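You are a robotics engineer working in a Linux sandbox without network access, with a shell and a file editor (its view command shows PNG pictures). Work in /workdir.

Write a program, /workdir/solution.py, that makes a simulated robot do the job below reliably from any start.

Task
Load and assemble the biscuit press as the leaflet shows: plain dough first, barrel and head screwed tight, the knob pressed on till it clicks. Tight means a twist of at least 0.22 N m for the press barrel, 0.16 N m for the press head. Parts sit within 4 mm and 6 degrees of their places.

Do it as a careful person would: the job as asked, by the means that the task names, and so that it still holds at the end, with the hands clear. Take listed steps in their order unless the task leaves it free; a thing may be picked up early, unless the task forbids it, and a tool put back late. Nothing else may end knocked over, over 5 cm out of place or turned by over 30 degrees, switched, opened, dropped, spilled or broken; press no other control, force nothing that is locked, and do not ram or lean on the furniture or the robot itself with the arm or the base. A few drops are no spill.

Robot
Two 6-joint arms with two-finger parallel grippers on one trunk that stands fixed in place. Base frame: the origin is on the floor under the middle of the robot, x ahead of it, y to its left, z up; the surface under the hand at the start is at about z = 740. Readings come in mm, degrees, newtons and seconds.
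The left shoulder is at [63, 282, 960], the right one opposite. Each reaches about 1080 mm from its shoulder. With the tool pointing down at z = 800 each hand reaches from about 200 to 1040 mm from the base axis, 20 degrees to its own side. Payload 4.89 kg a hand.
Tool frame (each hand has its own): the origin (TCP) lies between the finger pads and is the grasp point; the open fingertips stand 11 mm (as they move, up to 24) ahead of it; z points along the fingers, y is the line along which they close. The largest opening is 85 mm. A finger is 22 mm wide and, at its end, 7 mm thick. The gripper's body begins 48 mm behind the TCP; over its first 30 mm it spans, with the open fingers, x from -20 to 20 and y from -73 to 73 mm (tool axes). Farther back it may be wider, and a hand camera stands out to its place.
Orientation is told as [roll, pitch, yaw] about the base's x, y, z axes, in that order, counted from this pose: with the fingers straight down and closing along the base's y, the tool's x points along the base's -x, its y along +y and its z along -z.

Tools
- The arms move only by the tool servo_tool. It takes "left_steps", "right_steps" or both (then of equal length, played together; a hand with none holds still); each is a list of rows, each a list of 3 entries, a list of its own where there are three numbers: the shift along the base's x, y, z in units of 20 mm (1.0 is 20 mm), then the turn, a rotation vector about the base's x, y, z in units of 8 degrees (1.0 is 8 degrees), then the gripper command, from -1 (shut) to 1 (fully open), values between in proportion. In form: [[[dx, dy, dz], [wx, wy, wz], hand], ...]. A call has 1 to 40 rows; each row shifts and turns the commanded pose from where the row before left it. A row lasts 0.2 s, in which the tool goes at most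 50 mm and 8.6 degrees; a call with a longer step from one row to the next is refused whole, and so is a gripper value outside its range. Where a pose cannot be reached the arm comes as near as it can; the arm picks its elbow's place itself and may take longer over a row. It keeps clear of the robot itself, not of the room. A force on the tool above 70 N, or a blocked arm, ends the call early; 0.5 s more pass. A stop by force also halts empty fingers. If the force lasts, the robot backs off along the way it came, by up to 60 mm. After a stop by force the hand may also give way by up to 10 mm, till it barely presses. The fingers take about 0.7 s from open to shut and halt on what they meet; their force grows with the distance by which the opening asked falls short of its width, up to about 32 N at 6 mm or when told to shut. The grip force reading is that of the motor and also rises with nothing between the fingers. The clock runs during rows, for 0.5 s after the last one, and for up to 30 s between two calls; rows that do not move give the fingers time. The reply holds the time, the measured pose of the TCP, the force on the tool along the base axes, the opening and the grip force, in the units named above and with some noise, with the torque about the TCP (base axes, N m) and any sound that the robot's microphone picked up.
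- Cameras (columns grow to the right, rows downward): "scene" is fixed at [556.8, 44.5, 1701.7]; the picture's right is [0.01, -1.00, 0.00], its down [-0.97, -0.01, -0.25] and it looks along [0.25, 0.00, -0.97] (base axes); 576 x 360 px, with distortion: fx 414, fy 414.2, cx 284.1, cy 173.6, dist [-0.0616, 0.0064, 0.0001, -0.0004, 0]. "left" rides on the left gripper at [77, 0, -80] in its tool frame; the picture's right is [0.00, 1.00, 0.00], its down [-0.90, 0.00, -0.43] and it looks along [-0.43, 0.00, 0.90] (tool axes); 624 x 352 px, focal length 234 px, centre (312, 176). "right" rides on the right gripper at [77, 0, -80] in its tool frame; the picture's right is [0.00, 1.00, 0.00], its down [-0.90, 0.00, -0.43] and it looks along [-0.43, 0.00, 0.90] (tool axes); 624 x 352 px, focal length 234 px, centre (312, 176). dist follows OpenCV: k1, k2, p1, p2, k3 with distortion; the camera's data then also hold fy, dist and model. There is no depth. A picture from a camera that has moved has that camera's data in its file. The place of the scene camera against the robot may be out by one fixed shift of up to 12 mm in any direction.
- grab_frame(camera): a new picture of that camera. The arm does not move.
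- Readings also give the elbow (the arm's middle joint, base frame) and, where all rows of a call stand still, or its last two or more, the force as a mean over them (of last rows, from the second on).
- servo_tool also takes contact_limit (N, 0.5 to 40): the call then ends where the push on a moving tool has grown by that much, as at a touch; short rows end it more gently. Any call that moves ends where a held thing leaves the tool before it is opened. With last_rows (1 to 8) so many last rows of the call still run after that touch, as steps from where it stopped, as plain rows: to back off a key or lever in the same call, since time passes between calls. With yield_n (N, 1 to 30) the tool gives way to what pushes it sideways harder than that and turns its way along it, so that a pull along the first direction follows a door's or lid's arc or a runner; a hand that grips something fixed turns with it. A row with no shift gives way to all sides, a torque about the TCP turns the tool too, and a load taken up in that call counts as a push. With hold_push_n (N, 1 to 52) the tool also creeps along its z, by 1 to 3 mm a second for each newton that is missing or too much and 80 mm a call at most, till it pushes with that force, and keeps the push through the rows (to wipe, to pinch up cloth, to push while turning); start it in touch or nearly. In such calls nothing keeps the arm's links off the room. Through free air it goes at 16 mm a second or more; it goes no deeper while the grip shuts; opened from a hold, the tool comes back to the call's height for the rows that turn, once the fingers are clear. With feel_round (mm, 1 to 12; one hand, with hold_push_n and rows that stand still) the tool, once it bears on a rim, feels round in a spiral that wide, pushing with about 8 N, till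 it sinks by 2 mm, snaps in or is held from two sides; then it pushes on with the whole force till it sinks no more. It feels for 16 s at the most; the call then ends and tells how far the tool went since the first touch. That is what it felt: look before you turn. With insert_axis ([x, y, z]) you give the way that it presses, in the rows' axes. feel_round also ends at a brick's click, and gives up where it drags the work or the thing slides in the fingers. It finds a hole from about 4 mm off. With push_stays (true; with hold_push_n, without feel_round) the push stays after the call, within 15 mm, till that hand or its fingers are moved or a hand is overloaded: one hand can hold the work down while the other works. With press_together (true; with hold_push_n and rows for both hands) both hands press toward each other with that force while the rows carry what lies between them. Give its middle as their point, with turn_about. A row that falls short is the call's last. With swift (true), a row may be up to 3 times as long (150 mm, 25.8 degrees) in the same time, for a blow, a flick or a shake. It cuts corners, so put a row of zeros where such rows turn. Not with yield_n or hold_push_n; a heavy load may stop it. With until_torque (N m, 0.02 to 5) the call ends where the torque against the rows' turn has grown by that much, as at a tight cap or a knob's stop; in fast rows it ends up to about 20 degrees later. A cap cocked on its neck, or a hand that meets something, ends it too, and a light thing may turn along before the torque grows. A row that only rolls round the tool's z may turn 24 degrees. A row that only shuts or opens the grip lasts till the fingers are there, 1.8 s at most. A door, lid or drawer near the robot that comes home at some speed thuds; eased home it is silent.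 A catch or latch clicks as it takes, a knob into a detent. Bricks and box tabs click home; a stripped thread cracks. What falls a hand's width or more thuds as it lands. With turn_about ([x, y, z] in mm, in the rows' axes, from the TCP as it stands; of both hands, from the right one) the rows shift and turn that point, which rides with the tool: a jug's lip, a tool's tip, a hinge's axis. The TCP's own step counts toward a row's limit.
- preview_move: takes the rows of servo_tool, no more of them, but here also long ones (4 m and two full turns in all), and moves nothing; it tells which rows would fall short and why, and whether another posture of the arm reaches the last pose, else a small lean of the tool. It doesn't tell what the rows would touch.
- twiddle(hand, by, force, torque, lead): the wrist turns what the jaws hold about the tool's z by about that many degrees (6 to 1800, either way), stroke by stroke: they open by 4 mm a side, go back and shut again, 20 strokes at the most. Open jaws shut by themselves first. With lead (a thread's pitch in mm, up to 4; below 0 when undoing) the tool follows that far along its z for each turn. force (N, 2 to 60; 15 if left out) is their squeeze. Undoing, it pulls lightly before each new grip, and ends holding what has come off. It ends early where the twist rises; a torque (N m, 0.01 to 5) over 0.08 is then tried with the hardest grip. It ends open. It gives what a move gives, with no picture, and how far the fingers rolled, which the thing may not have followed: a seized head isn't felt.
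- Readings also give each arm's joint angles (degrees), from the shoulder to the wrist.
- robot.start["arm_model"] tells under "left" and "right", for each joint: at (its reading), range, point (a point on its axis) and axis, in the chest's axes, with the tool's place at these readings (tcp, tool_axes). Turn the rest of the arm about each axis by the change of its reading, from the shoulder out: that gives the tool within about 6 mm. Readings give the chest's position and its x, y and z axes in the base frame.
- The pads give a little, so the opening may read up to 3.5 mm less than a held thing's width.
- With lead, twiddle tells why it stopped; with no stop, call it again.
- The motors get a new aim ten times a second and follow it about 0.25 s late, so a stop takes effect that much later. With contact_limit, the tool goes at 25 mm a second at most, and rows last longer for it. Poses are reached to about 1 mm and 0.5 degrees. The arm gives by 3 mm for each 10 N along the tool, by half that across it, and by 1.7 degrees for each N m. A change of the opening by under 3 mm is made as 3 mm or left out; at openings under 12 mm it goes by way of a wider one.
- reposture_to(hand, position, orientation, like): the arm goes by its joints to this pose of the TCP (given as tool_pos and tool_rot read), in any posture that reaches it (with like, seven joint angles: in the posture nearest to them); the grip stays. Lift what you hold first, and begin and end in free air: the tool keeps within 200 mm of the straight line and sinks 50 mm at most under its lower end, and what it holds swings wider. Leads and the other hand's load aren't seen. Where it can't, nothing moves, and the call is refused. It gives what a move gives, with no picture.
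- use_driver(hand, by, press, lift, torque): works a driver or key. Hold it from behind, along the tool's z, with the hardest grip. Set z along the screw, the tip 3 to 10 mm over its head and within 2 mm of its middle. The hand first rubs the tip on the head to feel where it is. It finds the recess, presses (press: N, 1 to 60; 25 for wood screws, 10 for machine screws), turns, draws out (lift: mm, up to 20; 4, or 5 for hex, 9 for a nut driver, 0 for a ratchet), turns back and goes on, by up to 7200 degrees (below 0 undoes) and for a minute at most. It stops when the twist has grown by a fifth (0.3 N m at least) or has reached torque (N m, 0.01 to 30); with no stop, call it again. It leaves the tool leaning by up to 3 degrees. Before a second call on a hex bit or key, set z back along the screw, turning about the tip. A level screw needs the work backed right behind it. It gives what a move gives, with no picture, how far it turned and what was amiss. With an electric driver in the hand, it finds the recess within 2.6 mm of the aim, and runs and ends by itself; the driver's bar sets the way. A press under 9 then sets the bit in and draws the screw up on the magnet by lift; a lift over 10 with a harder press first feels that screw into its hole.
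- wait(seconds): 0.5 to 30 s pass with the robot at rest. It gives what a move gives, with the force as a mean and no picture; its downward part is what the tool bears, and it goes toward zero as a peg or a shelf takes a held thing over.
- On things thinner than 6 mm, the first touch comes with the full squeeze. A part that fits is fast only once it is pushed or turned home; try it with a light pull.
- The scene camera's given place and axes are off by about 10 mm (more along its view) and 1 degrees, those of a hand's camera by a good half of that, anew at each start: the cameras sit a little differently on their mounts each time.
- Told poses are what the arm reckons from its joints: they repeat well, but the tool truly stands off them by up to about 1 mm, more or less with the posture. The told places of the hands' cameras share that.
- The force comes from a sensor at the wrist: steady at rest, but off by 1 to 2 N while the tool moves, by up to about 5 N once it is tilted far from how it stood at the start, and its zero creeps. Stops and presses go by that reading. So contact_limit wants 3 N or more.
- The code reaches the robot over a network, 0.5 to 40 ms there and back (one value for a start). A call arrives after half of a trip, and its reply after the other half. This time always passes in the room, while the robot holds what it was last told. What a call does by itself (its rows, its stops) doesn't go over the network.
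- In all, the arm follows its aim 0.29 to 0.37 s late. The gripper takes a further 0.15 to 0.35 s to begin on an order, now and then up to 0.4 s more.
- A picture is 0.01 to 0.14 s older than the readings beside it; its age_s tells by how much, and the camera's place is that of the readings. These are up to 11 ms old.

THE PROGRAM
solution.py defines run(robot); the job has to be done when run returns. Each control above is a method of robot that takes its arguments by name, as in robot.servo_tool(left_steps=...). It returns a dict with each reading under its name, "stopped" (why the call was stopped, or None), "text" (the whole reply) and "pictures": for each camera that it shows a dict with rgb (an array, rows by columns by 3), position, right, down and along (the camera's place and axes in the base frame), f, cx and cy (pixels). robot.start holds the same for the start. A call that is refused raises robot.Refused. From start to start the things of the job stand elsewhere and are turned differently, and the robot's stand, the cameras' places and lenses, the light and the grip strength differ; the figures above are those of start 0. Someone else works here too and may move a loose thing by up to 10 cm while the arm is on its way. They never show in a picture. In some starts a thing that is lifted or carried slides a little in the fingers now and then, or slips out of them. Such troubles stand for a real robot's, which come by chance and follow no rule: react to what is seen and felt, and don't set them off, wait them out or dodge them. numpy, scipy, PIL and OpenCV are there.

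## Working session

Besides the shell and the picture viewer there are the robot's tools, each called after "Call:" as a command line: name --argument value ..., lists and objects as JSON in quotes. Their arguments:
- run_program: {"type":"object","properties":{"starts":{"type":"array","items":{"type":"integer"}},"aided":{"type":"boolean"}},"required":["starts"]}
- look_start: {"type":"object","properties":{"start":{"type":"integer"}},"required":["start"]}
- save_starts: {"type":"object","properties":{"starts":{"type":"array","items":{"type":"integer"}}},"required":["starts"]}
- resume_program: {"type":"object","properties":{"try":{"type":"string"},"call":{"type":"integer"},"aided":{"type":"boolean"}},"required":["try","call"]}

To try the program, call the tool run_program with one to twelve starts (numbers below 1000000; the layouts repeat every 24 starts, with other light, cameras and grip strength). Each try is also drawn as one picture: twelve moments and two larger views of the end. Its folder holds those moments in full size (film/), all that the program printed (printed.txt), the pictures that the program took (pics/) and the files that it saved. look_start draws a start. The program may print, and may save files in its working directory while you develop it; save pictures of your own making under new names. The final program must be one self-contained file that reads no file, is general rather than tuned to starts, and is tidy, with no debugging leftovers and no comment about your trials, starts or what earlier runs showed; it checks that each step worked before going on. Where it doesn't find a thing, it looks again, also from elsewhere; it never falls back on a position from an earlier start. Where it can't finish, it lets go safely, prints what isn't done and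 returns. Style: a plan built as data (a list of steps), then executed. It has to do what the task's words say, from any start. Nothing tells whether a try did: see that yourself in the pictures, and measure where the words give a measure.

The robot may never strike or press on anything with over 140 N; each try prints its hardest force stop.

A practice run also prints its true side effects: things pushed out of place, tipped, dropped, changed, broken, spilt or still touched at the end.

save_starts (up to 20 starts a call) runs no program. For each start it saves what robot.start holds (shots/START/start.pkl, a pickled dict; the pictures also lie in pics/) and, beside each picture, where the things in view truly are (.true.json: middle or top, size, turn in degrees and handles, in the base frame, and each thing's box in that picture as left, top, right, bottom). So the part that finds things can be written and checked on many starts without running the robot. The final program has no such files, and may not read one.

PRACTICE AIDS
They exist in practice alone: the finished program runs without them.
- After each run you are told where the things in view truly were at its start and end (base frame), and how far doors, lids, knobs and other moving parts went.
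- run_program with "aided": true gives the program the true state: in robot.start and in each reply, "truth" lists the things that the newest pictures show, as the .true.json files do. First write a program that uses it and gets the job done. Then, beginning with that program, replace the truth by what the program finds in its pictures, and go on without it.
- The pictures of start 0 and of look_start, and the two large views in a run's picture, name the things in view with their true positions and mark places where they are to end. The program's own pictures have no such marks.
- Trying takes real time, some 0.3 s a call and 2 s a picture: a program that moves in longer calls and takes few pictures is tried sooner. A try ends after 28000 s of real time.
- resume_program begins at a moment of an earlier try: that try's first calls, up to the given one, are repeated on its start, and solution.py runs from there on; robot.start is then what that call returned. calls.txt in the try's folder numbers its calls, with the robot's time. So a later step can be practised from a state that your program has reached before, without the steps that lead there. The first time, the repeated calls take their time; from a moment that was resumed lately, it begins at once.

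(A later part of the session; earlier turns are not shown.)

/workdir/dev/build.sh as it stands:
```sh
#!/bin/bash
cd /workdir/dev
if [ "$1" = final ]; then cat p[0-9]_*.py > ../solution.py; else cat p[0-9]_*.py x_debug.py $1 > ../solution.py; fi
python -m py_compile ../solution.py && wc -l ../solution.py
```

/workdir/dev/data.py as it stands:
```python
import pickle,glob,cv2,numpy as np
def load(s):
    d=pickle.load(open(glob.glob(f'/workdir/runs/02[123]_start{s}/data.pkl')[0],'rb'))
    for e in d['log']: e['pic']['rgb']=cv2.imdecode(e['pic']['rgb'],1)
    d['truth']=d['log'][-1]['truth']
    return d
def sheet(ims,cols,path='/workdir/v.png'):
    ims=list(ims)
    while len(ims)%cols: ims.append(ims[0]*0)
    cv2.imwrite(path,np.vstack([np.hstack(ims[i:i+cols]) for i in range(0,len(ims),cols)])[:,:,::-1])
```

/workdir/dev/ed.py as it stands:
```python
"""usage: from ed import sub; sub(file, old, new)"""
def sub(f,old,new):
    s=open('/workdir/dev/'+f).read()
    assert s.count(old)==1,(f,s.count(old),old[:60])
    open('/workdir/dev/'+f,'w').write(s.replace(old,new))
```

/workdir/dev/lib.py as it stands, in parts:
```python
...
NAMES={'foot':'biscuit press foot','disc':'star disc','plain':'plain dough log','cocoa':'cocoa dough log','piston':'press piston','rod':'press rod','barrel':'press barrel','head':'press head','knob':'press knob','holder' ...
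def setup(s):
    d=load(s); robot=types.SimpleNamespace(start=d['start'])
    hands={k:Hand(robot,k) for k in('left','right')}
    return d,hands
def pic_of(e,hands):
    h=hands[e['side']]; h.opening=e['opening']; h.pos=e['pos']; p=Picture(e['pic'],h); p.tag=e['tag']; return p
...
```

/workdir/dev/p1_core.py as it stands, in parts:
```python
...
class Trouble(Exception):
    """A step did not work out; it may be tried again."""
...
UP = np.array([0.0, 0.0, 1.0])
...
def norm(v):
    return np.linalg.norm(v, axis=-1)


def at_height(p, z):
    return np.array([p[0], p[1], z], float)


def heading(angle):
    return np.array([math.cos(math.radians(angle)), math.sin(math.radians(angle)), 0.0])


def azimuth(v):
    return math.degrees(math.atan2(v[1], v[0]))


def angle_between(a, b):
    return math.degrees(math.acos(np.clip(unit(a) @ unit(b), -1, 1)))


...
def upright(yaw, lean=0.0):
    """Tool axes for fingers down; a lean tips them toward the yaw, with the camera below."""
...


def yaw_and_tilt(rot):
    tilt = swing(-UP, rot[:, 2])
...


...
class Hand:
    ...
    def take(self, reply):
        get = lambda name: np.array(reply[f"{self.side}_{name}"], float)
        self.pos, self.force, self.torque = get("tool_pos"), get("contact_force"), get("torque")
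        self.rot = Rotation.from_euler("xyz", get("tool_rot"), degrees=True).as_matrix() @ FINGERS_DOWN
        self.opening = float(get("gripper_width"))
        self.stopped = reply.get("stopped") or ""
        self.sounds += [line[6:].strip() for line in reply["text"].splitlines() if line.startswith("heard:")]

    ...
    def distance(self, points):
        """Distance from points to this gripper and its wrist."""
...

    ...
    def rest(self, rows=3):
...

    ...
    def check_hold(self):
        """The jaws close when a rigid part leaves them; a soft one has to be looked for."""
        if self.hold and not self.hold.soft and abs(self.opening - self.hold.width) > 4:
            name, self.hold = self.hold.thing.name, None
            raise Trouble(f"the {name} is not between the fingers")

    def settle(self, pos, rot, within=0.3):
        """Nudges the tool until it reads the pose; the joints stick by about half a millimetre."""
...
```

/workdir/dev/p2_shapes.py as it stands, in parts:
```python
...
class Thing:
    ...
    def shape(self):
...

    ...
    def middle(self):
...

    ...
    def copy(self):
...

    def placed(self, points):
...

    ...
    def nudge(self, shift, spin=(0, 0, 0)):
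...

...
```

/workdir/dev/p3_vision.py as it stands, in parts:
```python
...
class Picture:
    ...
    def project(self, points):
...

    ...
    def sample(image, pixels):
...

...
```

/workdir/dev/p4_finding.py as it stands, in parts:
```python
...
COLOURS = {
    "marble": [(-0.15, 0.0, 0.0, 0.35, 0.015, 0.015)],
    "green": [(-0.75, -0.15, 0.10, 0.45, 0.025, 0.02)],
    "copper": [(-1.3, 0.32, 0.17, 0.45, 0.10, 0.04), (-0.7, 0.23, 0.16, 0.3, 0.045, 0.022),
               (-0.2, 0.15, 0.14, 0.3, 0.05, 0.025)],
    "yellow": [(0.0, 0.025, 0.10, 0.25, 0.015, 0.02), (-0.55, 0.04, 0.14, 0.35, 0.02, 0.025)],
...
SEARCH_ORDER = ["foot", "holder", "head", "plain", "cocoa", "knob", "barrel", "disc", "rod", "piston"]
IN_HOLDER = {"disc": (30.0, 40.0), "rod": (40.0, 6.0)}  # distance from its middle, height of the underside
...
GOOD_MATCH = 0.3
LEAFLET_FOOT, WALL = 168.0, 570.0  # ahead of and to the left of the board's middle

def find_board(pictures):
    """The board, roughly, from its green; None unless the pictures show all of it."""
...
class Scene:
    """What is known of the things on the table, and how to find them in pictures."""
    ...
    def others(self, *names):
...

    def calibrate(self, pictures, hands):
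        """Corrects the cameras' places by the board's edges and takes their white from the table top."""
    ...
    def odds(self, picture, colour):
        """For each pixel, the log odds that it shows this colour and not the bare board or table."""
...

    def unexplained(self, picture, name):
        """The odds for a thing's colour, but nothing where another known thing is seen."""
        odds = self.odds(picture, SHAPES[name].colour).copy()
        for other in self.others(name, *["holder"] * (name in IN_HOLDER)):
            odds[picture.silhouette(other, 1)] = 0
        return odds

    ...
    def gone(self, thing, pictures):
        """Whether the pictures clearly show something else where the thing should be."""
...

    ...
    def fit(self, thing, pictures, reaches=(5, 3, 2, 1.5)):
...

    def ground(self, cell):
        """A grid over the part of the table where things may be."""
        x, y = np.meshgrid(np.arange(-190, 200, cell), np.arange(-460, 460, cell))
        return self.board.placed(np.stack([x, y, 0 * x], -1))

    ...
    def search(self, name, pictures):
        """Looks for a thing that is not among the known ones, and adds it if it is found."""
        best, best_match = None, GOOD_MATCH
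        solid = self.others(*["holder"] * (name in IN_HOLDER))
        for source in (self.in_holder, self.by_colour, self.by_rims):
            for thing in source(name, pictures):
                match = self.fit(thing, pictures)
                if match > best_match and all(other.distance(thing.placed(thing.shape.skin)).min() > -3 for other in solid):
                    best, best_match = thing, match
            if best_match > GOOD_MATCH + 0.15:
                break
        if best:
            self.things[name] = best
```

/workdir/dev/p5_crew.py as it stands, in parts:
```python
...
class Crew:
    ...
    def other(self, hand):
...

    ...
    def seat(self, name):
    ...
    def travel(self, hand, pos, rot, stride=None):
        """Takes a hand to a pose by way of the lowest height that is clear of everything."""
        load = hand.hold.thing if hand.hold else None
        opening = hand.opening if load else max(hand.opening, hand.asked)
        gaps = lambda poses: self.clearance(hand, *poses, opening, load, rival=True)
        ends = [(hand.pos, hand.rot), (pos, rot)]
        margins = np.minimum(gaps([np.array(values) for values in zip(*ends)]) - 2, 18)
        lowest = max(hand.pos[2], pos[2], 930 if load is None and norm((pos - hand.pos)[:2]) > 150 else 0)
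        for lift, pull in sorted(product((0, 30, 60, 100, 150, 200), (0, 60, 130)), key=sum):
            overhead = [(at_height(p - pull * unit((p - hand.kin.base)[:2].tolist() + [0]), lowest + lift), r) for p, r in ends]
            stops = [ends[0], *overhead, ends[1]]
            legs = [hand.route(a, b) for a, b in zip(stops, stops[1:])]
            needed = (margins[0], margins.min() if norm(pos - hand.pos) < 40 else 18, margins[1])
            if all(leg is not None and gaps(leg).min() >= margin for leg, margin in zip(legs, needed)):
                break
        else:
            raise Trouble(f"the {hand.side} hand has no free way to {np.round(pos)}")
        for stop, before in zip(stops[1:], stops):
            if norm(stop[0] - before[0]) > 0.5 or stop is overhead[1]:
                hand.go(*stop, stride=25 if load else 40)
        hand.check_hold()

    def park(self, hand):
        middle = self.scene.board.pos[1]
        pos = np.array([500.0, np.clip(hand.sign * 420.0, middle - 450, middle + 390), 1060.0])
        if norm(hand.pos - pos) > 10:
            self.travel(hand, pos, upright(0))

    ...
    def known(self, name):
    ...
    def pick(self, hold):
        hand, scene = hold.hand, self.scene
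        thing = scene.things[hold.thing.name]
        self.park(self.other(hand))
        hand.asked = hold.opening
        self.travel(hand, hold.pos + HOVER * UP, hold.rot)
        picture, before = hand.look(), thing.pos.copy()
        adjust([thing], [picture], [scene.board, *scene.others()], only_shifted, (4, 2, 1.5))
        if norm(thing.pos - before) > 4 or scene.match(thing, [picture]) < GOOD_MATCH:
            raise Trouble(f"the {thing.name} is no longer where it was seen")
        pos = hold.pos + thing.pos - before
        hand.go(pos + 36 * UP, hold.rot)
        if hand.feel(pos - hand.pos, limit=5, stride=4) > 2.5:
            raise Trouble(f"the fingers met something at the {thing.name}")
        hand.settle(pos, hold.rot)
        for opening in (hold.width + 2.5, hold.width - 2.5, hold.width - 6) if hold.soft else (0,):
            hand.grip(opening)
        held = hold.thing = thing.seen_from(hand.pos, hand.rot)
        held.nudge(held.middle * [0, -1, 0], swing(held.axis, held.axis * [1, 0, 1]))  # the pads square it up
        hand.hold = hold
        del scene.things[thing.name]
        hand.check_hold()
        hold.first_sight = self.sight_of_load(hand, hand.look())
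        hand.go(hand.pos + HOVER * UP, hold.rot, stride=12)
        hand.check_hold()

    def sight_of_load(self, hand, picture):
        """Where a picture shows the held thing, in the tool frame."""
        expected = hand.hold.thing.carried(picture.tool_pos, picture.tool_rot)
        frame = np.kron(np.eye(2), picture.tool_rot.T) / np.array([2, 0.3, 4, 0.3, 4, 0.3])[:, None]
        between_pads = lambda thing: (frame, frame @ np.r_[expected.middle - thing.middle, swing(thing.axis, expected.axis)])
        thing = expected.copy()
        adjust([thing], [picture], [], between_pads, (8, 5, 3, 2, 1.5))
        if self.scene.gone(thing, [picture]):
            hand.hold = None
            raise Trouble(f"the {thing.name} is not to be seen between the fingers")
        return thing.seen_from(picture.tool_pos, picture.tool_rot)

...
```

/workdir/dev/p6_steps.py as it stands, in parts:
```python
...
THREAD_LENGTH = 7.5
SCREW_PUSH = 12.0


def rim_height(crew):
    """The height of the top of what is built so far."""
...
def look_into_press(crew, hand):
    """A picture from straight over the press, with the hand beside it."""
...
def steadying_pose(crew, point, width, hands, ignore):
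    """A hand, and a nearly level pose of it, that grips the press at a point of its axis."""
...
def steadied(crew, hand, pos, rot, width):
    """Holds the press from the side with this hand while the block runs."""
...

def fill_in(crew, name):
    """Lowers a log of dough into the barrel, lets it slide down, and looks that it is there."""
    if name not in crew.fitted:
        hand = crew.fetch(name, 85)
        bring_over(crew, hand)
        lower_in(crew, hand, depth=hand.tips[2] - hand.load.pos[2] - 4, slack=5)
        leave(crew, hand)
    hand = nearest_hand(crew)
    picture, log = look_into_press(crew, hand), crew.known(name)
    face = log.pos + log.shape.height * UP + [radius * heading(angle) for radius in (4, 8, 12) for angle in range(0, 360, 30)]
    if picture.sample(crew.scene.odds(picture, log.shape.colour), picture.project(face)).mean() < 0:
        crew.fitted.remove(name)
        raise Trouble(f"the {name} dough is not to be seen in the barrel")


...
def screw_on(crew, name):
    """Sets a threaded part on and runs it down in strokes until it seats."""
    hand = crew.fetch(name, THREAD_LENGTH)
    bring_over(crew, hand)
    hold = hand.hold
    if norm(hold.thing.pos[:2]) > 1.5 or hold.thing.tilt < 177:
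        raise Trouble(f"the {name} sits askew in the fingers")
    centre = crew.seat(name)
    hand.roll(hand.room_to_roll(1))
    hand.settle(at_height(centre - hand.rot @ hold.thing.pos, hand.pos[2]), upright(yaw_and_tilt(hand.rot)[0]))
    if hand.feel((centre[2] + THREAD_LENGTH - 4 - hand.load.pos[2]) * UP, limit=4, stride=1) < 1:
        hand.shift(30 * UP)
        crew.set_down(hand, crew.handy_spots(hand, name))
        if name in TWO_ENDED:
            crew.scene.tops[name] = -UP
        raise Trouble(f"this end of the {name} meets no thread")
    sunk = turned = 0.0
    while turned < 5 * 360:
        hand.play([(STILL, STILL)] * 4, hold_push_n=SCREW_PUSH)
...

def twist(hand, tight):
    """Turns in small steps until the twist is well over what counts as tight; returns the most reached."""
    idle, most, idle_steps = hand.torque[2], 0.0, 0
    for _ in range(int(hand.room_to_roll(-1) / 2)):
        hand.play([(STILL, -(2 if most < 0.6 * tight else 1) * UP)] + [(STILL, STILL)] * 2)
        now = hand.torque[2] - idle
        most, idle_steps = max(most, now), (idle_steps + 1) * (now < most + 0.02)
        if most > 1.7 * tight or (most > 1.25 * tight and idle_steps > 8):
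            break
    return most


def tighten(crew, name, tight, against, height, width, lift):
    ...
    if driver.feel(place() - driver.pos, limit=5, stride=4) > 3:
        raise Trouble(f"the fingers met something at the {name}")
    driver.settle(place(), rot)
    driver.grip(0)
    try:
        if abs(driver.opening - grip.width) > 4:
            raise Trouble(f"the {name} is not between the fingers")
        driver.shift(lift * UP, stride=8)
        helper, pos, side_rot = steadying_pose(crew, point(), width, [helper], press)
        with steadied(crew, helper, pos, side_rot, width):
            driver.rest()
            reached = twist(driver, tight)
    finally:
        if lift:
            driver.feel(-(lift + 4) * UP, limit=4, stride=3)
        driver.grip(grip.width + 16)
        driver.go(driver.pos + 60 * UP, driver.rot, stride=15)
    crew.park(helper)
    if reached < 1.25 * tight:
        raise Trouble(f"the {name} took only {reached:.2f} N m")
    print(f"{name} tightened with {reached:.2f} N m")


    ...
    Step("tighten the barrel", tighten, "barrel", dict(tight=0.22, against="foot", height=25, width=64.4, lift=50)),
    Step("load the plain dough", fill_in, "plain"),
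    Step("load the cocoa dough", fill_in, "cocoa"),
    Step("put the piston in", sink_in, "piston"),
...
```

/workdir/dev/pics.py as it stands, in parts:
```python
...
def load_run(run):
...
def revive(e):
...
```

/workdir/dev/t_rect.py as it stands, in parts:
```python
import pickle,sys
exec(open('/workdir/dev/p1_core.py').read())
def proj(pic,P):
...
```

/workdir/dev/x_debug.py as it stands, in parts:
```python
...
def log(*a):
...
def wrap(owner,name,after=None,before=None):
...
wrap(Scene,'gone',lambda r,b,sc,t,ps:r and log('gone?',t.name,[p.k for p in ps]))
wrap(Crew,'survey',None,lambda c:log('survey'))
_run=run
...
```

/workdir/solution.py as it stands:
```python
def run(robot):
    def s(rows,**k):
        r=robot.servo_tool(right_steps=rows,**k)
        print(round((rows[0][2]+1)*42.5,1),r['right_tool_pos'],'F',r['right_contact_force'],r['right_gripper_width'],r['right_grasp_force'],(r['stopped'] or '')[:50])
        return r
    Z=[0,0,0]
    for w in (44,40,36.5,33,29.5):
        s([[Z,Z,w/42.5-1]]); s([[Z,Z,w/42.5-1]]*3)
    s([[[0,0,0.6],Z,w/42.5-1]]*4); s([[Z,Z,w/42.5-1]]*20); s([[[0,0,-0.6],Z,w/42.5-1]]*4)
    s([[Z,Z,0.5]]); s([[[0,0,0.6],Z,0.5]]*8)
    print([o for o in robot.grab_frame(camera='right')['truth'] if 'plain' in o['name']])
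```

```bash
cd /workdir/dev; cat t_det.py; python - <<'E'
from data import load
d=load(96); print([(e['tag'],e['side'][0]) for e in d['log']])
E
```

```text
from lib import *
import pickle
from multiprocessing import Pool
cv2.setNumThreads(1)
def one(s):
    d,H=setup(s); out=[]; t0=time.time()
    b0=find_board([Picture(d['start']['pictures'][k],H[k]) for k in H]); T=true_things(d['truth'])
    P=[pic_of(e,H) for e in d['log']]; S=[p for p in P if p.tag=='survey']
    out.append(f'{s} board0 {None if b0 is None else (b0.pos-T["board"].pos).round(0)}')
    sc=Scene(find_board(S)); sc.log=[]
    sc.calibrate(S,list(H.values()))
    sc.search(SEARCH_ORDER,S)
    for k in SEARCH_ORDER:
        o=d['truth'][NAMES[k]]; t=sc.things.get(k)
        L=[l for l in sc.log if l[0]==k]
        wrong=max([l[3] for l in L if norm(l[2].middle-o['centre'])>12],default=0)
        if t is None: out.append(f'  MISSING {k} '+str([(l[1],round(float(l[3]),2),np.round(l[4],2).tolist(),round(norm(l[2].middle-o["centre"]))) for l in sorted(L,key=lambda l:-l[3])[:2]])); continue
        l=[l for l in L if l[2] is t][0]; e=t.middle-o['centre']; e[2]*=k!='holder'
        tt=o['tilt'] if not(k in REVERSIBLE and o['tilt']>90) else 180-o['tilt']
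        flag=norm(e)>2.5 or abs(t.tilt-tt)>3
        out.append((k,l[3],l[4][0],l[4][1],wrong,norm(e)))
        if flag: out.append(f'  OFF {k} {e.round(1)} tilt {t.tilt:.0f}/{tt} {l[1]} {l[3]:.2f}')
    out[0]+=f' {time.time()-t0:.0f}s'
    return out
if __name__=='__main__':
    ss=[int(a) for a in sys.argv[1:]] or range(96,120); A={}
    for out in Pool(2).imap(one,ss):
        for o in out:
            if isinstance(o,str): print(o)
            else: A.setdefault(o[0],[]).append(o[1:])
    for k,v in A.items(): v=np.array(v); print(k.ljust(7),'min',v.min(0).round(2)[:3],'med',np.median(v,0).round(2),'max',v.max(0).round(2)[3:])
[('survey', 'l'), ('survey', 'l'), ('survey', 'l'), ('survey', 'l'), ('survey', 'r'), ('survey', 'r'), ('survey', 'r'), ('survey', 'r'), ('press piston', 'r'), ('press knob', 'r'), ('press knob', 'r'), ('press knob', 'r'), ('cocoa dough log', 'r'), ('press head', 'r'), ('biscuit press foot', 'l'), ('plain dough log', 'l'), ('press barrel', 'l'), ('press barrel', 'l'), ('press barrel', 'l'), ('press rod', 'l'), ('star disc', 'l')]
```

```bash
cd /workdir/dev; python - <<'E'
from ed import sub
s=open('p4_finding.py').read()
i=s.index('        best, best_match = None, GOOD_MATCH')
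s=s[:i]+'''        solid, random = self.others(*["holder"] * (name in IN_HOLDER)), np.random.default_rng(0)
        best, best_match = None, 0.0

        def consider(thing):
            nonlocal best, best_match
            match = self.fit(thing, pictures)
            if match > best_match and all(other.distance(thing.placed(thing.shape.skin)).min() > -3 for other in solid):
                best, best_match = thing, match

        for source in (self.in_holder, self.by_colour, self.by_rims):
            for thing in source(name, pictures):
                consider(thing)
            for _ in range(10):  # a fit can catch on a wrong edge nearby
                if 0.12 < best_match < 0.8:
                    thing = best.copy()
                    thing.nudge(random.normal(size=3) * [3.5, 3.5, 0], random.normal() * 7 * UP)
                    consider(thing)
            if best_match > GOOD_MATCH + 0.2:
                break
        if best_match > GOOD_MATCH:
            self.things[name] = best
'''
open('p4_finding.py','w').write(s)
E
cat > t_det.py <<'E'
from lib import *
import pickle
from multiprocessing import Pool
cv2.setNumThreads(1)
def one(s):
    d,H=setup(s); out=[]; t0=time.time()
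    P=[pic_of(e,H) for e in d['log']]; S=[p for p in P if p.tag=='survey']
    sc=Scene(find_board(S)); sc.calibrate(S,list(H.values()))
    for k in SEARCH_ORDER: sc.search(k,S)
    for k in SEARCH_ORDER:
        o=d['truth'][NAMES[k]]; t=sc.things.get(k)
        if t is None: out.append(f'{s} MISSING {k}'); continue
        e=t.middle-o['centre']; e[2]*=k!='holder'; m=sc.match(t,S)
        if norm(e)>2.5 or abs(t.tilt-o['tilt'])>3.5: out.append(f'{s} OFF {k} {e.round(1)} tilt {t.tilt:.0f}/{o["tilt"]} {m:.2f}')
        if k=='barrel' and o['tilt']>3: out.append(f'{s}   barrel az err {azimuth(t.axis)-o["yaw"]+90:.1f} {m:.2f}')
        SHAPES['dummy']=SHAPES[k]; del sc.things[k]; sc.things['dummy']=Thing('dummy',t.pos,t.rot)
        G=globals(); G['GOOD_MATCH']=0.0
        if k!='holder': sc.search(k,S)
        G['GOOD_MATCH']=0.3
        f=sc.things.get(k); w=sc.match(f,S) if f else 0
        if w>0.27: out.append(f'{s} FALSE {k} {f.middle.round()} {f.tilt:.0f} {w:.2f}')
        del sc.things['dummy']; sc.things[k]=t
        out.append((k,m,w,norm(e)))
    return out
if __name__=='__main__':
    ss=[int(a) for a in sys.argv[1:]] or range(96,120); A={}
    for out in Pool(2).imap(one,ss):
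        for o in out:
            if isinstance(o,str): print(o)
            else: A.setdefault(o[0],[]).append(o[1:])
    for k,v in A.items(): v=np.array(v); print(k.ljust(7),'min',v.min(0).round(2)[:1],'med',np.median(v,0).round(2),'max',v.max(0).round(2)[1:])
E
time python t_det.py
```

```text
96 FALSE head [ 554. -426.  770.] 90 0.37
96 OFF cocoa [1.5 2.4 0.5] tilt 0/0 0.72
96   barrel az err 0.3 1.16
97 FALSE rod [689.  21. 756.] 90 0.46
98 FALSE head [ 536. -490.  770.] 90 0.50
98 FALSE plain [ 554. -407.  760.] 90 0.42
98 OFF knob [-0.5  1.7  1.7] tilt 6/0 0.75
98 FALSE rod [636.  27. 755.] 90 0.45
100 OFF knob [ 0.7 -0.6 -1.6] tilt 58/90 0.48
100   barrel az err 0.2 1.13
100 FALSE rod [630. 123. 757.] 90 0.49
101 FALSE head [ 569. -484.  770.] 90 0.34
101   barrel az err -0.1 1.10
101 FALSE rod [ 642. -231.  757.] 90 0.40
102 FALSE plain [ 544. -424.  757.] 0 0.43
102 OFF knob [ 2.3 -1.   0.5] tilt 0/0 0.85
102   barrel az err -0.3 1.16
102 FALSE rod [638.  32. 756.] 90 0.52
103 FALSE rod [609. 102. 745.] 90 0.44
104 FALSE plain [ 584. -390.  757.] 0 0.31
104   barrel az err 0.0 0.92
104 FALSE rod [689.  26. 754.] 90 0.45
105 OFF knob [ 1.9 -1.1  0.5] tilt 0/180 0.76
105 FALSE rod [619.  51. 745.] 90 0.42
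106 FALSE rod [618.  38. 745.] 90 0.43
107 FALSE knob [ 574. -365.  757.] 90 0.34
107   barrel az err -0.0 1.16
107 FALSE rod [636.  47. 755.] 90 0.39
108 FALSE rod [689. 166. 755.] 90 0.45
109 FALSE knob [ 593. -320.  756.] 58 0.30
109 FALSE barrel [649.  73. 764.] 90 0.36
109 FALSE rod [667. 122. 754.] 90 0.47
110 FALSE disc [630.  49. 757.] 41 0.32
110 FALSE rod [619.  49. 745.] 90 0.39
111   barrel az err 0.3 1.03
111 FALSE rod [691. -52. 754.] 90 0.45
112 OFF cocoa [ 1.8 -2.6 -1.5] tilt 0/93 0.55
112 FALSE rod [618. 162. 744.] 89 0.61
112 MISSING piston
113 FALSE head [ 546. -497.  770.] 90 0.44
113 FALSE plain [ 556. -433.  760.] 90 0.34
113 FALSE knob [ 563. -460.  757.] 90 0.35
113   barrel az err 0.0 1.18
113 FALSE rod [607.  -3. 745.] 90 0.38
114 FALSE rod [608.  61. 745.] 90 0.40
115 FALSE rod [685.  13. 745.] 90 0.35
115 MISSING piston
116 OFF cocoa [-1.8 -4.2 -3.7] tilt 90/27 0.50
116 OFF knob [-1.4 -1.6 -1.6] tilt 58/90 0.83
116   barrel az err -2.7 1.07
117 FALSE cocoa [1030.  -60.  758.] 0 0.32
117   barrel az err -0.5 0.96
117 FALSE rod [638.  53. 754.] 90 0.42
118 FALSE head [ 567. -373.  770.] 90 0.32
118 FALSE rod [646.  64. 754.] 90 0.34
119   barrel az err -0.7 1.01
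119 FALSE barrel [635.  92. 764.] 90 0.30
119 FALSE rod [654.  62. 756.] 90 0.44
foot    min [1.02] med [1.13 0.   0.73] max [0.   1.97]
holder  min [0.93] med [1.04 0.   0.81] max [0.   1.86]
head    min [0.77] med [0.87 0.   0.84] max [0.5  1.69]
plain   min [1.01] med [1.15 0.   0.92] max [0.43 2.02]
cocoa   min [0.5] med [0.79 0.   1.4 ] max [0.32 5.85]
knob    min [0.48] med [0.83 0.   1.04] max [0.35 2.62]
barrel  min [0.7] med [0.93 0.   0.87] max [0.36 1.92]
disc    min [0.94] med [1.06 0.   0.71] max [0.32 2.36]
rod     min [0.5] med [0.6  0.42 0.7 ] max [0.61 2.02]
piston  min [0.7] med [0.96 0.   1.02] max [0.   1.95]
real	7m21.544s
user	14m20.429s
sys	0m15.898s
```

```bash
cd /workdir/dev; python - <<'E'
from ed import sub
sub('p4_finding.py','''            if match > best_match and all(other.distance(thing.placed(thing.shape.skin)).min() > -3 for other in solid):
''','''            if (match > best_match and (np.abs((thing.middle - self.board.pos) @ self.board.rot)[:2] < WORK_AREA).all()
                    and all(other.distance(thing.placed(thing.shape.skin)).min() > -3 for other in solid)):
''')
sub('p4_finding.py','''LEAFLET_FOOT, WALL''','''WORK_AREA = (195.0, 460.0)  # half its depth and width, around the board's middle
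LEAFLET_FOOT, WALL''')
sub('p4_finding.py','''        x, y = np.meshgrid(np.arange(-190, 200, cell), np.arange(-460, 460, cell))''','''        x, y = np.meshgrid(*[np.arange(-half, half, cell) for half in WORK_AREA])''')
sub('p4_finding.py','''    def unexplained(self''','''    def tinted(self, picture, points, colour):
        """Whether the picture has this colour's hue at the points, however dark they are."""
        rgb = picture.sample(picture.rgb, picture.project(points)).mean(0) / self.white[picture.hand.side]
        tint = -np.diff(rgb) / rgb.sum()
        return norm(tint) > 0.04 and angle_between(tint, COLOURS[colour][0][1:3]) < 27

    def unexplained(self''')
sub('p6_steps.py','''    picture, log = look_into_press(crew, hand), crew.known(name)
    face = log.pos + log.shape.height * UP + [radius * heading(angle) for radius in (4, 8, 12) for angle in range(0, 360, 30)]
    if picture.sample(crew.scene.odds(picture, log.shape.colour), picture.project(face)).mean() < 0:
''','''    picture, mouth = look_into_press(crew, hand), at_height(crew.seat(name), rim_height(crew))
    inside = mouth + [radius * heading(angle) for radius in (5, 10, 15) for angle in range(0, 360, 15)]
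    if not crew.scene.tinted(picture, inside, SHAPES[name].colour):
''')
sub('p1_core.py','''        self.opening = float(get("gripper_width"))
''','''        self.opening, self.squeeze = float(get("gripper_width")), float(get("grasp_force"))
''')
sub('p1_core.py','''        """The jaws close when a rigid part leaves them; a soft one has to be looked for."""
        if self.hold and not self.hold.soft and abs(self.opening - self.hold.width) > 4:
''','''        """The jaws close when a rigid part leaves them, and go slack when a soft one does."""
        if self.hold and (self.squeeze < 0.6 if self.hold.soft else abs(self.opening - self.hold.width) > 4):
''')
sub('p5_crew.py','''(hold.width + 2.5, hold.width - 2.5, hold.width - 6) if''','''hold.width - np.array([-2.5, 3.5, 8.2]) if''')
sub('p5_crew.py','''        if self.scene.gone(thing, [picture]):
            hand.hold = None
            raise Trouble(f"the {thing.name} is not to be seen between the fingers")
''','')
sub('p5_crew.py','middle + 390)','middle + 340)')
sub('p5_crew.py','''        margins = np.minimum(gaps([np.array(values) for values in zip(*ends)]) - 2, 18)
        lowest = max(hand.pos[2], pos[2], 930 if load is None and norm((pos - hand.pos)[:2]) > 150 else 0)
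        for lift, pull in sorted(product((0, 30, 60, 100, 150, 200), (0, 60, 130)), key=sum):
''','''        at_ends = gaps([np.array(values) for values in zip(*ends)]) - 2
        lowest = max(hand.pos[2], pos[2], 930 if load is None and norm((pos - hand.pos)[:2]) > 150 else 0)
        for wanted, (lift, pull) in product((18, 6), sorted(product((0, 30, 60, 100, 150, 200), (0, 60, 130)), key=sum)):
''')
sub('p5_crew.py','''            needed = (margins[0], margins.min() if norm(pos - hand.pos) < 40 else 18, margins[1])
''','''            needed = np.minimum((at_ends[0], at_ends.min() if norm(pos - hand.pos) < 40 else wanted, at_ends[1]), wanted)
''')
sub('p6_steps.py','''def twist(hand, tight):''','''def twist(hand, tight, idle):''')
sub('p6_steps.py','''    idle, most, idle_steps = hand.torque[2], 0.0, 0
''','''    most, stalled = 0.0, 0
''')
sub('p6_steps.py','''        most, idle_steps = max(most, now), (idle_steps + 1) * (now < most + 0.02)
        if most > 1.7 * tight or (most > 1.25 * tight and idle_steps > 8):
''','''        most, stalled = max(most, now), (stalled + 1) * (now < most + 0.02)
        if most > tight + 0.12 or (most > tight + TWIST_MARGIN and stalled > 3):
''')
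sub('p6_steps.py','''        helper, pos, side_rot = steadying_pose(crew, point(), width, [helper], press)
        with steadied(crew, helper, pos, side_rot, width):
            driver.rest()
            reached = twist(driver, tight)
''','''        driver.rest(5)
        idle = driver.torque[2]
        helper, pos, side_rot = steadying_pose(crew, point(), width, [helper], press)
        with steadied(crew, helper, pos, side_rot, width):
            reached = twist(driver, tight, idle)
''')
sub('p6_steps.py','if reached < 1.25 * tight:','if reached < tight + TWIST_MARGIN:')
sub('p6_steps.py','SCREW_PUSH = 12.0\n','SCREW_PUSH = 12.0\nTWIST_MARGIN = 0.05  # N m, for the noise of the torque reading\n')
sub('p6_steps.py','''    hand.settle(at_height(centre - hand.rot @ hold.thing.pos, hand.pos[2]), upright(yaw_and_tilt(hand.rot)[0]))
''','''    rot = upright(yaw_and_tilt(hand.rot)[0])
    hand.settle(at_height(centre - rot @ hold.thing.pos, hand.pos[2]), rot)
''')
sub('x_debug.py',"wrap(Crew,'survey'","""def tint(r,b,sc,p,pts,c):
    rgb=p.sample(p.rgb,p.project(pts)).mean(0)/sc.white[p.hand.side]; t=-np.diff(rgb)/rgb.sum(); log('tint pic',p.k,c,r,rgb,float(norm(t)),round(azimuth(t)))
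wrap(Scene,'tinted',tint)
wrap(Crew,'survey'""")
E
python - <<'E'
from pics import *
for run,ks in (('028_start0',(66,)),('028_start2',(47,63))):
    P=load_run(run)
    for k in ks:
        p,sc,_=revive(P[k]); pts=sc.things['foot'].pos+118*UP+[r*heading(a) for r in (5,10,15) for a in range(0,360,15)]
        rgb=p.sample(p.rgb,p.project(pts)).mean(0)/sc.white[p.hand.side]; t=-np.diff(rgb)/rgb.sum(); print(rgb,t,norm(t),azimuth(t),sc.tinted(p,pts,'yellow'),sc.tinted(p,pts,'brown'))
E
./build.sh
```

```text
[0.23432175 0.17407407 0.09325397] [0.12009907 0.16110862] 0.20094719124091873 53.297165140768314 True False
[0.62232262 0.62526709 0.65604575] [-0.00154676 -0.01616836] 0.016242174582332177 -95.4646261995179 False False
[0.33358434 0.26371083 0.14842048] [0.09369994 0.15460363] 0.18078153073297587 58.78138874570758 True False
1735 ../solution.py
```

```bash
cd /workdir/dev; python - <<'E'
from ed import sub
sub('p4_finding.py','''    def tinted(self, picture, points, colour):
        """Whether the picture has this colour's hue at the points, however dark they are."""
''','''    def tinted(self, picture, points, hues):
        """Whether the points have a hue in this range, from red at 0 to yellow at 90, however dark they are."""
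''')
sub('p4_finding.py','angle_between(tint, COLOURS[colour][0][1:3]) < 27','hues[0] < azimuth(tint) < hues[1]')
sub('p6_steps.py','def fill_in(crew, name):','def fill_in(crew, name, hues):')
sub('p6_steps.py','inside, SHAPES[name].colour):','inside, hues):')
sub('p6_steps.py','fill_in, "plain"),','fill_in, "plain", dict(hues=(40, 100))),')
sub('p6_steps.py','fill_in, "cocoa"),','fill_in, "cocoa", dict(hues=(-10, 40))),')
E
./build.sh
```

```text
1735 ../solution.py
```

Call:
run_program --starts '[1,2,3,4]' --aided true

```text
start 1: the program ran to its end; ended at 542 s after 323 calls; force stops 0; side effects: none; picture: runs/030_start1/film.png
truly, at the start (base frame, mm): biscuit press foot middle [890.0, -54.0, 765.0], turned 135.0 degrees; star disc middle [898.0, 172.0, 793.0], turned -91.0 degrees; plain dough log middle [963.0, 157.0, 769.0], turned 99.0 degrees; cocoa dough log middle [764.0, -30.0, 769.0], turned -63.0 degrees; press piston middle [781.0, -251.0, 765.0], turned -105.0 degrees; press rod middle [897.0, 102.0, 813.0], turned -91.0 degrees; press barrel middle [816.0, 53.0, 802.0], turned -91.0 degrees; press head middle [930.0, -313.0, 765.0], turned -80.0 degrees; press knob middle [844.0, -277.0, 764.0], turned -75.0 degrees; beech holder middle [898.0, 142.0, 772.0], turned -91.0 degrees
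truly, at the end (base frame, mm): biscuit press foot middle [890.0, -54.0, 765.0], turned 135.0 degrees; star disc middle [898.0, 172.0, 793.0], turned -91.0 degrees; plain dough log middle [963.0, 157.0, 769.0], turned 99.0 degrees; cocoa dough log middle [764.0, -30.0, 769.0], turned -63.0 degrees; press piston middle [781.0, -251.0, 765.0], turned -105.0 degrees; press rod middle [897.0, 102.0, 813.0], turned -91.0 degrees; press barrel middle [816.0, 53.0, 802.0], turned -91.0 degrees; press head middle [930.0, -313.0, 765.0], turned -80.0 degrees; press knob middle [844.0, -277.0, 764.0], turned -75.0 degrees; door middle [250.0, 622.0, 999.0], turned to 0.0 degrees (shut 0.0, open 100.0)
truly, parts that move: door turns from 0 (shut) to 100 (open) degrees: 0 at the start, 0 to 0 on the way, 0 at the end
done: stand the foot within reach
lay the disc in the foot: there is no way to take the disc
lay the disc in the foot: there is no way to take the disc
lay the disc in the foot: there is no way to take the disc
lay the disc in the foot: there is no way to take the disc
lay the disc in the foot: there is no way to take the disc
NOT DONE: lay the disc in the foot
NOT DONE: screw the barrel on
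NOT DONE: tighten the barrel
NOT DONE: load the plain dough
NOT DONE: load the cocoa dough
NOT DONE: put the piston in
NOT DONE: screw the head on
NOT DONE: tighten the head
NOT DONE: put the rod in
NOT DONE: press the knob on

start 2: the program ran to its end; ended at 950 s after 646 calls; force stops 0; side effects: none; picture: runs/030_start2/film.png
truly, at the start (base frame, mm): biscuit press foot middle [779.0, -33.0, 765.0], turned -21.0 degrees; star disc middle [854.0, 237.0, 793.0], turned -93.0 degrees; plain dough log middle [669.0, -38.0, 769.0], turned 25.0 degrees; cocoa dough log middle [673.0, -204.0, 769.0], turned -22.0 degrees; press piston middle [772.0, -137.0, 765.0], turned -19.0 degrees; press rod middle [851.0, 167.0, 813.0], turned -93.0 degrees; press barrel middle [768.0, 121.0, 802.0], turned -93.0 degrees; press head middle [907.0, 3.0, 765.0], turned -141.0 degrees; press knob middle [811.0, -246.0, 764.0], turned 17.0 degrees; green prep board middle [805.0, 49.0, 746.0], turned -93.0 degrees; beech holder middle [853.0, 207.0, 772.0], turned -93.0 degrees
truly, at the end (base frame, mm): biscuit press foot middle [776.0, -2.0, 765.0], turned -25.0 degrees; press piston middle [776.0, -2.0, 853.0], turned -20.0 degrees; press rod middle [851.0, 167.0, 813.0], turned -93.0 degrees; press barrel middle [776.0, -2.0, 820.0], turned 39.0 degrees; press head middle [907.0, 3.0, 765.0], turned -141.0 degrees; press knob middle [811.0, -246.0, 764.0], turned 17.0 degrees; door middle [200.0, 672.0, 999.0], turned to 0.0 degrees (shut 0.0, open 100.0)
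truly, parts that move: door turns from 0 (shut) to 100 (open) degrees: 0 at the start, 0 to 0 on the way, 0 at the end
done: stand the foot within reach
done: lay the disc in the foot
done: screw the barrel on
barrel tightened with 0.41 N m
done: tighten the barrel
done: load the plain dough
done: load the cocoa dough
done: put the piston in
screw the head on: there is no way to take the head
screw the head on: there is no way to take the head
screw the head on: there is no way to take the head
screw the head on: there is no way to take the head
screw the head on: there is no way to take the head
NOT DONE: screw the head on
NOT DONE: tighten the head
NOT DONE: put the rod in
NOT DONE: press the knob on

start 3: the program ran to its end; ended at 623 s after 431 calls; force stops 0; side effects: none; picture: runs/030_start3/film.png
truly, at the start (base frame, mm): biscuit press foot middle [844.0, -47.0, 765.0], turned -91.0 degrees; star disc middle [887.0, 182.0, 793.0], turned -91.0 degrees; plain dough log middle [965.0, -69.0, 769.0], turned -92.0 degrees; cocoa dough log middle [726.0, 6.0, 769.0], turned -122.0 degrees; press piston middle [753.0, -92.0, 765.0], turned 93.0 degrees; press rod middle [886.0, 112.0, 813.0], turned -91.0 degrees; press barrel middle [805.0, 63.0, 802.0], turned -91.0 degrees; press head middle [974.0, 7.0, 765.0], turned -55.0 degrees; press knob middle [910.0, -285.0, 764.0], turned -25.0 degrees; door lever middle [539.0, 622.0, 1021.0], turned to -0.0 degrees (shut 0.0, open 40.0); beech holder middle [887.0, 152.0, 772.0], turned -91.0 degrees
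truly, at the end (base frame, mm): biscuit press foot middle [844.0, -47.0, 765.0], turned -91.0 degrees; star disc middle [887.0, 182.0, 793.0], turned -91.0 degrees; plain dough log middle [965.0, -69.0, 769.0], turned -92.0 degrees; cocoa dough log middle [726.0, 6.0, 769.0], turned -122.0 degrees; press piston middle [753.0, -92.0, 765.0], turned 93.0 degrees; press rod middle [886.0, 112.0, 813.0], turned -91.0 degrees; press barrel middle [805.0, 63.0, 802.0], turned -91.0 degrees; press head middle [974.0, 7.0, 765.0], turned -55.0 degrees; press knob middle [910.0, -285.0, 764.0], turned -25.0 degrees; door lever middle [539.0, 622.0, 1021.0], turned to -0.0 degrees (shut 0.0, open 40.0); door middle [250.0, 622.0, 999.0], turned to 0.0 degrees (shut 0.0, open 100.0)
truly, parts that move: door lever turns from 0 (shut) to 40 (open) degrees: -0 at the start, -0 to -0 on the way, -0 at the end; door turns from 0 (shut) to 100 (open) degrees: 0 at the start, 0 to 0 on the way, 0 at the end
stand the foot within reach: the foot is no longer where it was seen
stand the foot within reach: the foot is no longer where it was seen
stand the foot within reach: the foot is no longer where it was seen
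stand the foot within reach: the foot is no longer where it was seen
stand the foot within reach: the foot is no longer where it was seen
NOT DONE: stand the foot within reach
NOT DONE: lay the disc in the foot
NOT DONE: screw the barrel on
NOT DONE: tighten the barrel
NOT DONE: load the plain dough
NOT DONE: load the cocoa dough
NOT DONE: put the piston in
NOT DONE: screw the head on
NOT DONE: tighten the head
NOT DONE: put the rod in
NOT DONE: press the knob on

start 4: the program ran to its end; ended at 1451 s after 1085 calls; force stops 0; side effects: none; picture: runs/030_start4/film.png
truly, at the start (base frame, mm): biscuit press foot middle [858.0, 40.0, 765.0], turned 114.0 degrees; star disc middle [837.0, 240.0, 793.0], turned -90.0 degrees; plain dough log middle [700.0, 133.0, 769.0], turned -90.0 degrees; cocoa dough log middle [687.0, -245.0, 769.0], turned 135.0 degrees; press piston middle [918.0, -127.0, 765.0], turned 54.0 degrees; press rod middle [837.0, 170.0, 813.0], turned -90.0 degrees; press barrel middle [751.0, 58.0, 776.0], turned -27.0 degrees; press head middle [702.0, -74.0, 765.0], turned 85.0 degrees; press knob middle [763.0, -269.0, 758.0], turned 176.0 degrees; beech holder middle [837.0, 210.0, 772.0], turned -90.0 degrees; green prep board middle [797.0, 50.0, 746.0], turned -90.0 degrees
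truly, at the end (base frame, mm): biscuit press foot middle [853.0, -14.0, 765.0], turned 114.0 degrees; star disc middle [853.0, -14.0, 769.0], turned -90.0 degrees; plain dough log middle [700.0, 133.0, 769.0], turned -90.0 degrees; cocoa dough log middle [687.0, -245.0, 769.0], turned 135.0 degrees; press piston middle [918.0, -127.0, 765.0], turned 54.0 degrees; press rod middle [837.0, 170.0, 813.0], turned -90.0 degrees; press barrel middle [710.0, 227.0, 802.0], turned 11.0 degrees; press head middle [702.0, -74.0, 765.0], turned 85.0 degrees; press knob middle [763.0, -269.0, 758.0], turned 176.0 degrees; door middle [200.0, 672.0, 999.0], turned to 0.0 degrees (shut 0.0, open 100.0)
truly, parts that move: door turns from 0 (shut) to 100 (open) degrees: 0 at the start, 0 to 0 on the way, 0 at the end
done: stand the foot within reach
done: lay the disc in the foot
screw the barrel on: the barrel does not stay upright
screw the barrel on: the barrel is not between the fingers
screw the barrel on: the barrel does not stay upright
screw the barrel on: the barrel is not between the fingers
screw the barrel on: the barrel is not between the fingers
NOT DONE: screw the barrel on
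NOT DONE: tighten the barrel
NOT DONE: load the plain dough
NOT DONE: load the cocoa dough
NOT DONE: put the piston in
NOT DONE: screw the head on
NOT DONE: tighten the head
NOT DONE: put the rod in
NOT DONE: press the knob on
```

```bash
cd /workdir/dev; f(){ grep -v "contact_limit\|hold_push\| {} " ../runs/030_start$1/log.txt | cut -c1-150; }; f 1 | head -8; echo; f 3 | head -6; echo; f 2 | sed -n '/end tighten/,/TROUBLE/p'; echo; f 4 | sed -n '/end lay/,$p' | head -32
```

```text
[0 t0] survey
[52 t91] search foot [10] 2 [890.0, -53.0, 766.0] err [0.1, 1.5, 0.5] tilt 0.0/0 m=0.65 0.8s
[79 t131] == end stand the foot within reach True cpu 19s [0.06, -0.89, 1.36, -0.11, 0.37, -0.57] [3.1, -2.9, -2.13, 0.8, -0.27, -0.43]
[88 t148] search disc [18] 2 [898.0, 172.0, 793.0] err [-0.1, -0.2, 0.0] tilt 0.0/0 m=1.05 0.3s
[88 t148] !! TROUBLE <run_path>.Trouble: there is no way to take the disc
[92 t158] survey
[135 t215] search head [20] 10 [934.0, -316.0, 768.0] err [3.7, -3.3, 2.9] tilt 20.1/0 m=0.50 1.7s
[145 t240] search disc [30] 2 [898.0, 171.0, 793.0] err [-0.0, -0.7, 0.0] tilt 0.0/0 m=1.05 0.2s

[0 t0] survey
[53 t87] search foot [10] 2 [844.0, -48.0, 765.0] err [0.4, -0.5, 0.5] tilt 0.0/0 m=0.95 0.5s
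[83 t125] !! TROUBLE <run_path>.Trouble: the foot is no longer where it was seen
[87 t129] survey
[136 t203] search foot [29] 2 [845.0, -47.0, 766.0] err [0.6, -0.4, 0.5] tilt 0.0/0 m=0.96 0.5s
[166 t240] !! TROUBLE <run_path>.Trouble: the foot is no longer where it was seen

[290 t426] == end tighten the barrel True cpu 0s
[299 t442] search plain [42] 2 [669.0, -38.0, 769.0] err [-0.4, 0.4, 0.5] tilt 0.0/0 m=1.10 0.4s
[299 t442] pick plain right [668.63, -37.6, 792.56] yaw 0 slant 0 lean 0.0 open 56.6 cost 1.03
[319 t462]   load plain pic 45 seen-exp [-2.34, -0.02, 2.02] [0.0, -2.69, -0.0] true-exp [-1.33, -0.48, 0.5] 0 col [(79, 85)]
[320 t464] picked w 32.7 in hand [0.09, 0.0, 41.61] [-0.0, -0.0, -1.0]
[324 t468]   load plain pic 46 seen-exp [-2.52, 0.04, 2.35] [-0.0, -2.92, 0.0] true-exp [-1.08, 0.16, -0.31] 0 col [(32, 37)]
[324 t468]   press pic 46 r [775.54, -1.75] shift [-0.46, -0.38] err [-0.5, 0.3, 0.5] tilt 0.0/0
[334 t479]   truth moved plain dough log [777.0, -2.0, 918.0] [776.0, -2.0, 788.0] 0
[334 t479]   press pic 47 r [775.61, -1.54] shift [0.07, 0.2] err [-0.4, 0.5, 0.5] tilt 0.0/0
[334 t479] tint pic 47 (40, 100) True [0.32, 0.25, 0.14] 0.18 59
[334 t479] == end load the plain dough True cpu 2s
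[342 t492] search cocoa [48] 2 [673.0, -204.0, 769.0] err [0.1, -0.2, 0.5] tilt 0.0/0 m=0.60 0.7s
[342 t492] pick cocoa right [673.13, -204.16, 792.56] yaw 0 slant 0 lean 0.0 open 56.6 cost 1.02
[354 t505]   load cocoa pic 51 seen-exp [-1.36, 0.01, 3.18] [0.0, -1.94, 0.0] true-exp [0.27, 0.1, 0.5] 0 col [(76, 88)]
[355 t507] picked w 32.7 in hand [-0.32, 0.0, 40.8] [0.0, -0.0, -1.0]
[359 t512]   load cocoa pic 52 seen-exp [-1.37, 0.0, 3.97] [0.0, -2.16, 0.0] true-exp [1.14, -0.52, 0.7] 0 col [(26, 34)]
[359 t512]   press pic 52 r [775.64, -1.43] shift [0.03, 0.11] err [-0.4, 0.6, 0.5] tilt 0.0/0
[369 t523]   truth moved cocoa dough log [774.0, -2.0, 917.0] [776.0, -3.0, 823.0] 0
[369 t523]   press pic 53 r [775.54, -1.54] shift [-0.1, -0.11] err [-0.5, 0.5, 0.5] tilt 0.0/0
[369 t523] tint pic 53 (-10, 40) True [0.11, 0.06, 0.05] 0.21 11
[369 t523] == end load the cocoa dough True cpu 2s
[377 t534] search piston [54] 2 [772.0, -137.0, 765.0] err [0.0, 0.3, -0.0] tilt 0.0/0 m=0.98 0.5s
[377 t534] pick piston right [772.0, -136.66, 792.24] yaw 0 slant 0 lean 0.0 open 38.0 cost 0.91
[388 t548]   load piston pic 57 seen-exp [-0.86, 0.09, 0.93] [0.01, -0.84, -0.0] true-exp [-0.0, 0.04, 0.0] 0 col [(77, 86)]
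[389 t550] picked w 22.0 in hand [0.21, 0.0, 40.5] [-0.01, -0.0, -1.0]
[393 t554]   load piston pic 58 seen-exp [-0.22, 0.07, 0.3] [-0.03, -1.14, 0.0] true-exp [0.29, -0.16, 0.1] 1 col [(7, 8)]
[393 t554]   press pic 58 r [775.84, -1.29] shift [0.3, 0.26] err [-0.2, 0.7, 0.5] tilt 0.0/0
[405 t571] touch piston -1.43
[405 t571] == end put the piston in True cpu 2s
[409 t575]   truth moved press piston [775.0, -1.0, 913.0] [776.0, -2.0, 853.0] 0
[413 t580] search head [59] 2 [907.0, 3.0, 765.0] err [-0.2, -0.2, -0.0] tilt 0.0/0 m=0.91 0.6s
[413 t580] !! TROUBLE <run_path>.Trouble: there is no way to take the head

[174 t246] == end lay the disc in the foot True cpu 1s
[179 t254]   truth moved star disc [854.0, -13.0, 810.0] [853.0, -14.0, 769.0] 0
[182 t260] search barrel [33] 2 [772.0, 47.0, 776.0] err [-0.1, -0.9, -0.5] tilt 90.1/90 m=0.89 0.8s
[182 t260] pick barrel left [753.3, 10.39, 781.56] yaw -117 slant 45 lean 45.0 open 64.8 cost 49.68
[192 t275]   load barrel pic 36 seen-exp [0.9, 0.17, -0.69] [-0.09, -4.39, 0.09] true-exp [-0.05, -0.15, 0.75] 90 col [(104, 108)]
[193 t277] picked w 48.0 in hand [60.65, 0.0, 68.61] [-0.7, -0.0, -0.71]
[197 t282]   load barrel pic 37 seen-exp [-1.43, -0.05, 2.51] [-0.07, -1.42, 0.07] true-exp [-0.54, 0.32, 0.86] 178 col [(71, 95)]
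[205 t292] set down barrel [711.06, 227.32, 753.57] 0.11
[209 t295]   truth moved press barrel [711.0, 225.0, 842.0] [710.0, 226.0, 802.0] 180
[212 t300] search barrel [38] 2 [711.0, 226.0, 802.0] err [0.6, -0.4, 0.0] tilt 0.0/180 m=0.81 0.5s
[212 t300] pick barrel left [710.62, 225.61, 845.31] yaw 0 slant 0 lean 0.0 open 64.8 cost 1.32
[223 t314]   load barrel pic 41 seen-exp [-1.07, -0.11, 0.96] [-0.16, 0.53, -0.0] true-exp [0.3, 0.52, -0.01] 180 col [(90, 104)]
[224 t316] picked w 48.8 in hand [-0.07, -0.0, 93.5] [0.0, 0.0, -1.0]
[228 t318]   load barrel pic 42 seen-exp [-1.2, -0.09, 1.06] [-0.08, 0.52, -0.0] true-exp [0.36, 0.21, 0.09] 180 col [(82, 93)]
[236 t329] set down barrel [709.48, 226.86, 752.0] 0.23
[240 t335]   truth moved press barrel [710.0, 227.0, 842.0] [709.0, 228.0, 802.0] 180
[243 t340] search barrel [43] 2 [710.0, 227.0, 802.0] err [0.8, -0.7, -0.0] tilt 0.0/180 m=0.82 0.5s
[243 t340] pick barrel left [709.77, 227.28, 845.3] yaw 0 slant 0 lean 0.0 open 64.8 cost 1.31
[255 t354]   load barrel pic 46 seen-exp [-0.63, -0.26, 0.81] [-0.13, 0.4, 0.0] true-exp [-0.52, 0.3, -0.01] 180 col [(87, 102)]
[256 t356] picked w 48.4 in hand [0.08, -0.0, 93.91] [-0.0, 0.0, -1.0]
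[260 t359]   load barrel pic 47 seen-exp [-0.62, -0.21, 0.97] [-0.12, 0.6, 0.0] true-exp [-0.06, 0.35, -0.52] 179 col [(81, 92)]
[268 t369] set down barrel [710.79, 226.66, 751.79] 0.14
[272 t375]   truth moved press barrel [711.0, 227.0, 843.0] [710.0, 227.0, 802.0] 180
[275 t380] search barrel [48] 2 [711.0, 227.0, 802.0] err [0.6, -0.0, 0.0] tilt 0.0/180 m=0.83 0.5s
[275 t380] pick barrel left [710.61, 227.0, 845.31] yaw 0 slant 0 lean 0.0 open 64.8 cost 1.31
[291 t398]   load barrel pic 51 seen-exp [-0.44, -0.19, 1.23] [-0.13, 0.56, 0.0] true-exp [0.62, 0.08, -0.01] 180 col [(86, 102)]
[292 t400] picked w 48.4 in hand [0.09, 0.0, 93.31] [-0.0, -0.0, -1.0]
[296 t403]   load barrel pic 52 seen-exp [-0.67, -0.17, 1.43] [-0.02, 0.53, 0.0] true-exp [0.1, 0.79, 0.19] 180 col [(80, 91)]
[304 t413] set down barrel [710.67, 225.64, 752.09] 0.14
[308 t419]   truth moved press barrel [711.0, 227.0, 842.0] [710.0, 226.0, 802.0] 180
[312 t425] search barrel [53] 2 [710.0, 226.0, 802.0] err [0.5, -0.4, -0.0] tilt 0.0/180 m=0.86 0.5s
[312 t425] pick barrel left [710.49, 225.58, 845.3] yaw 0 slant 0 lean 0.0 open 64.8 cost 1.3
```

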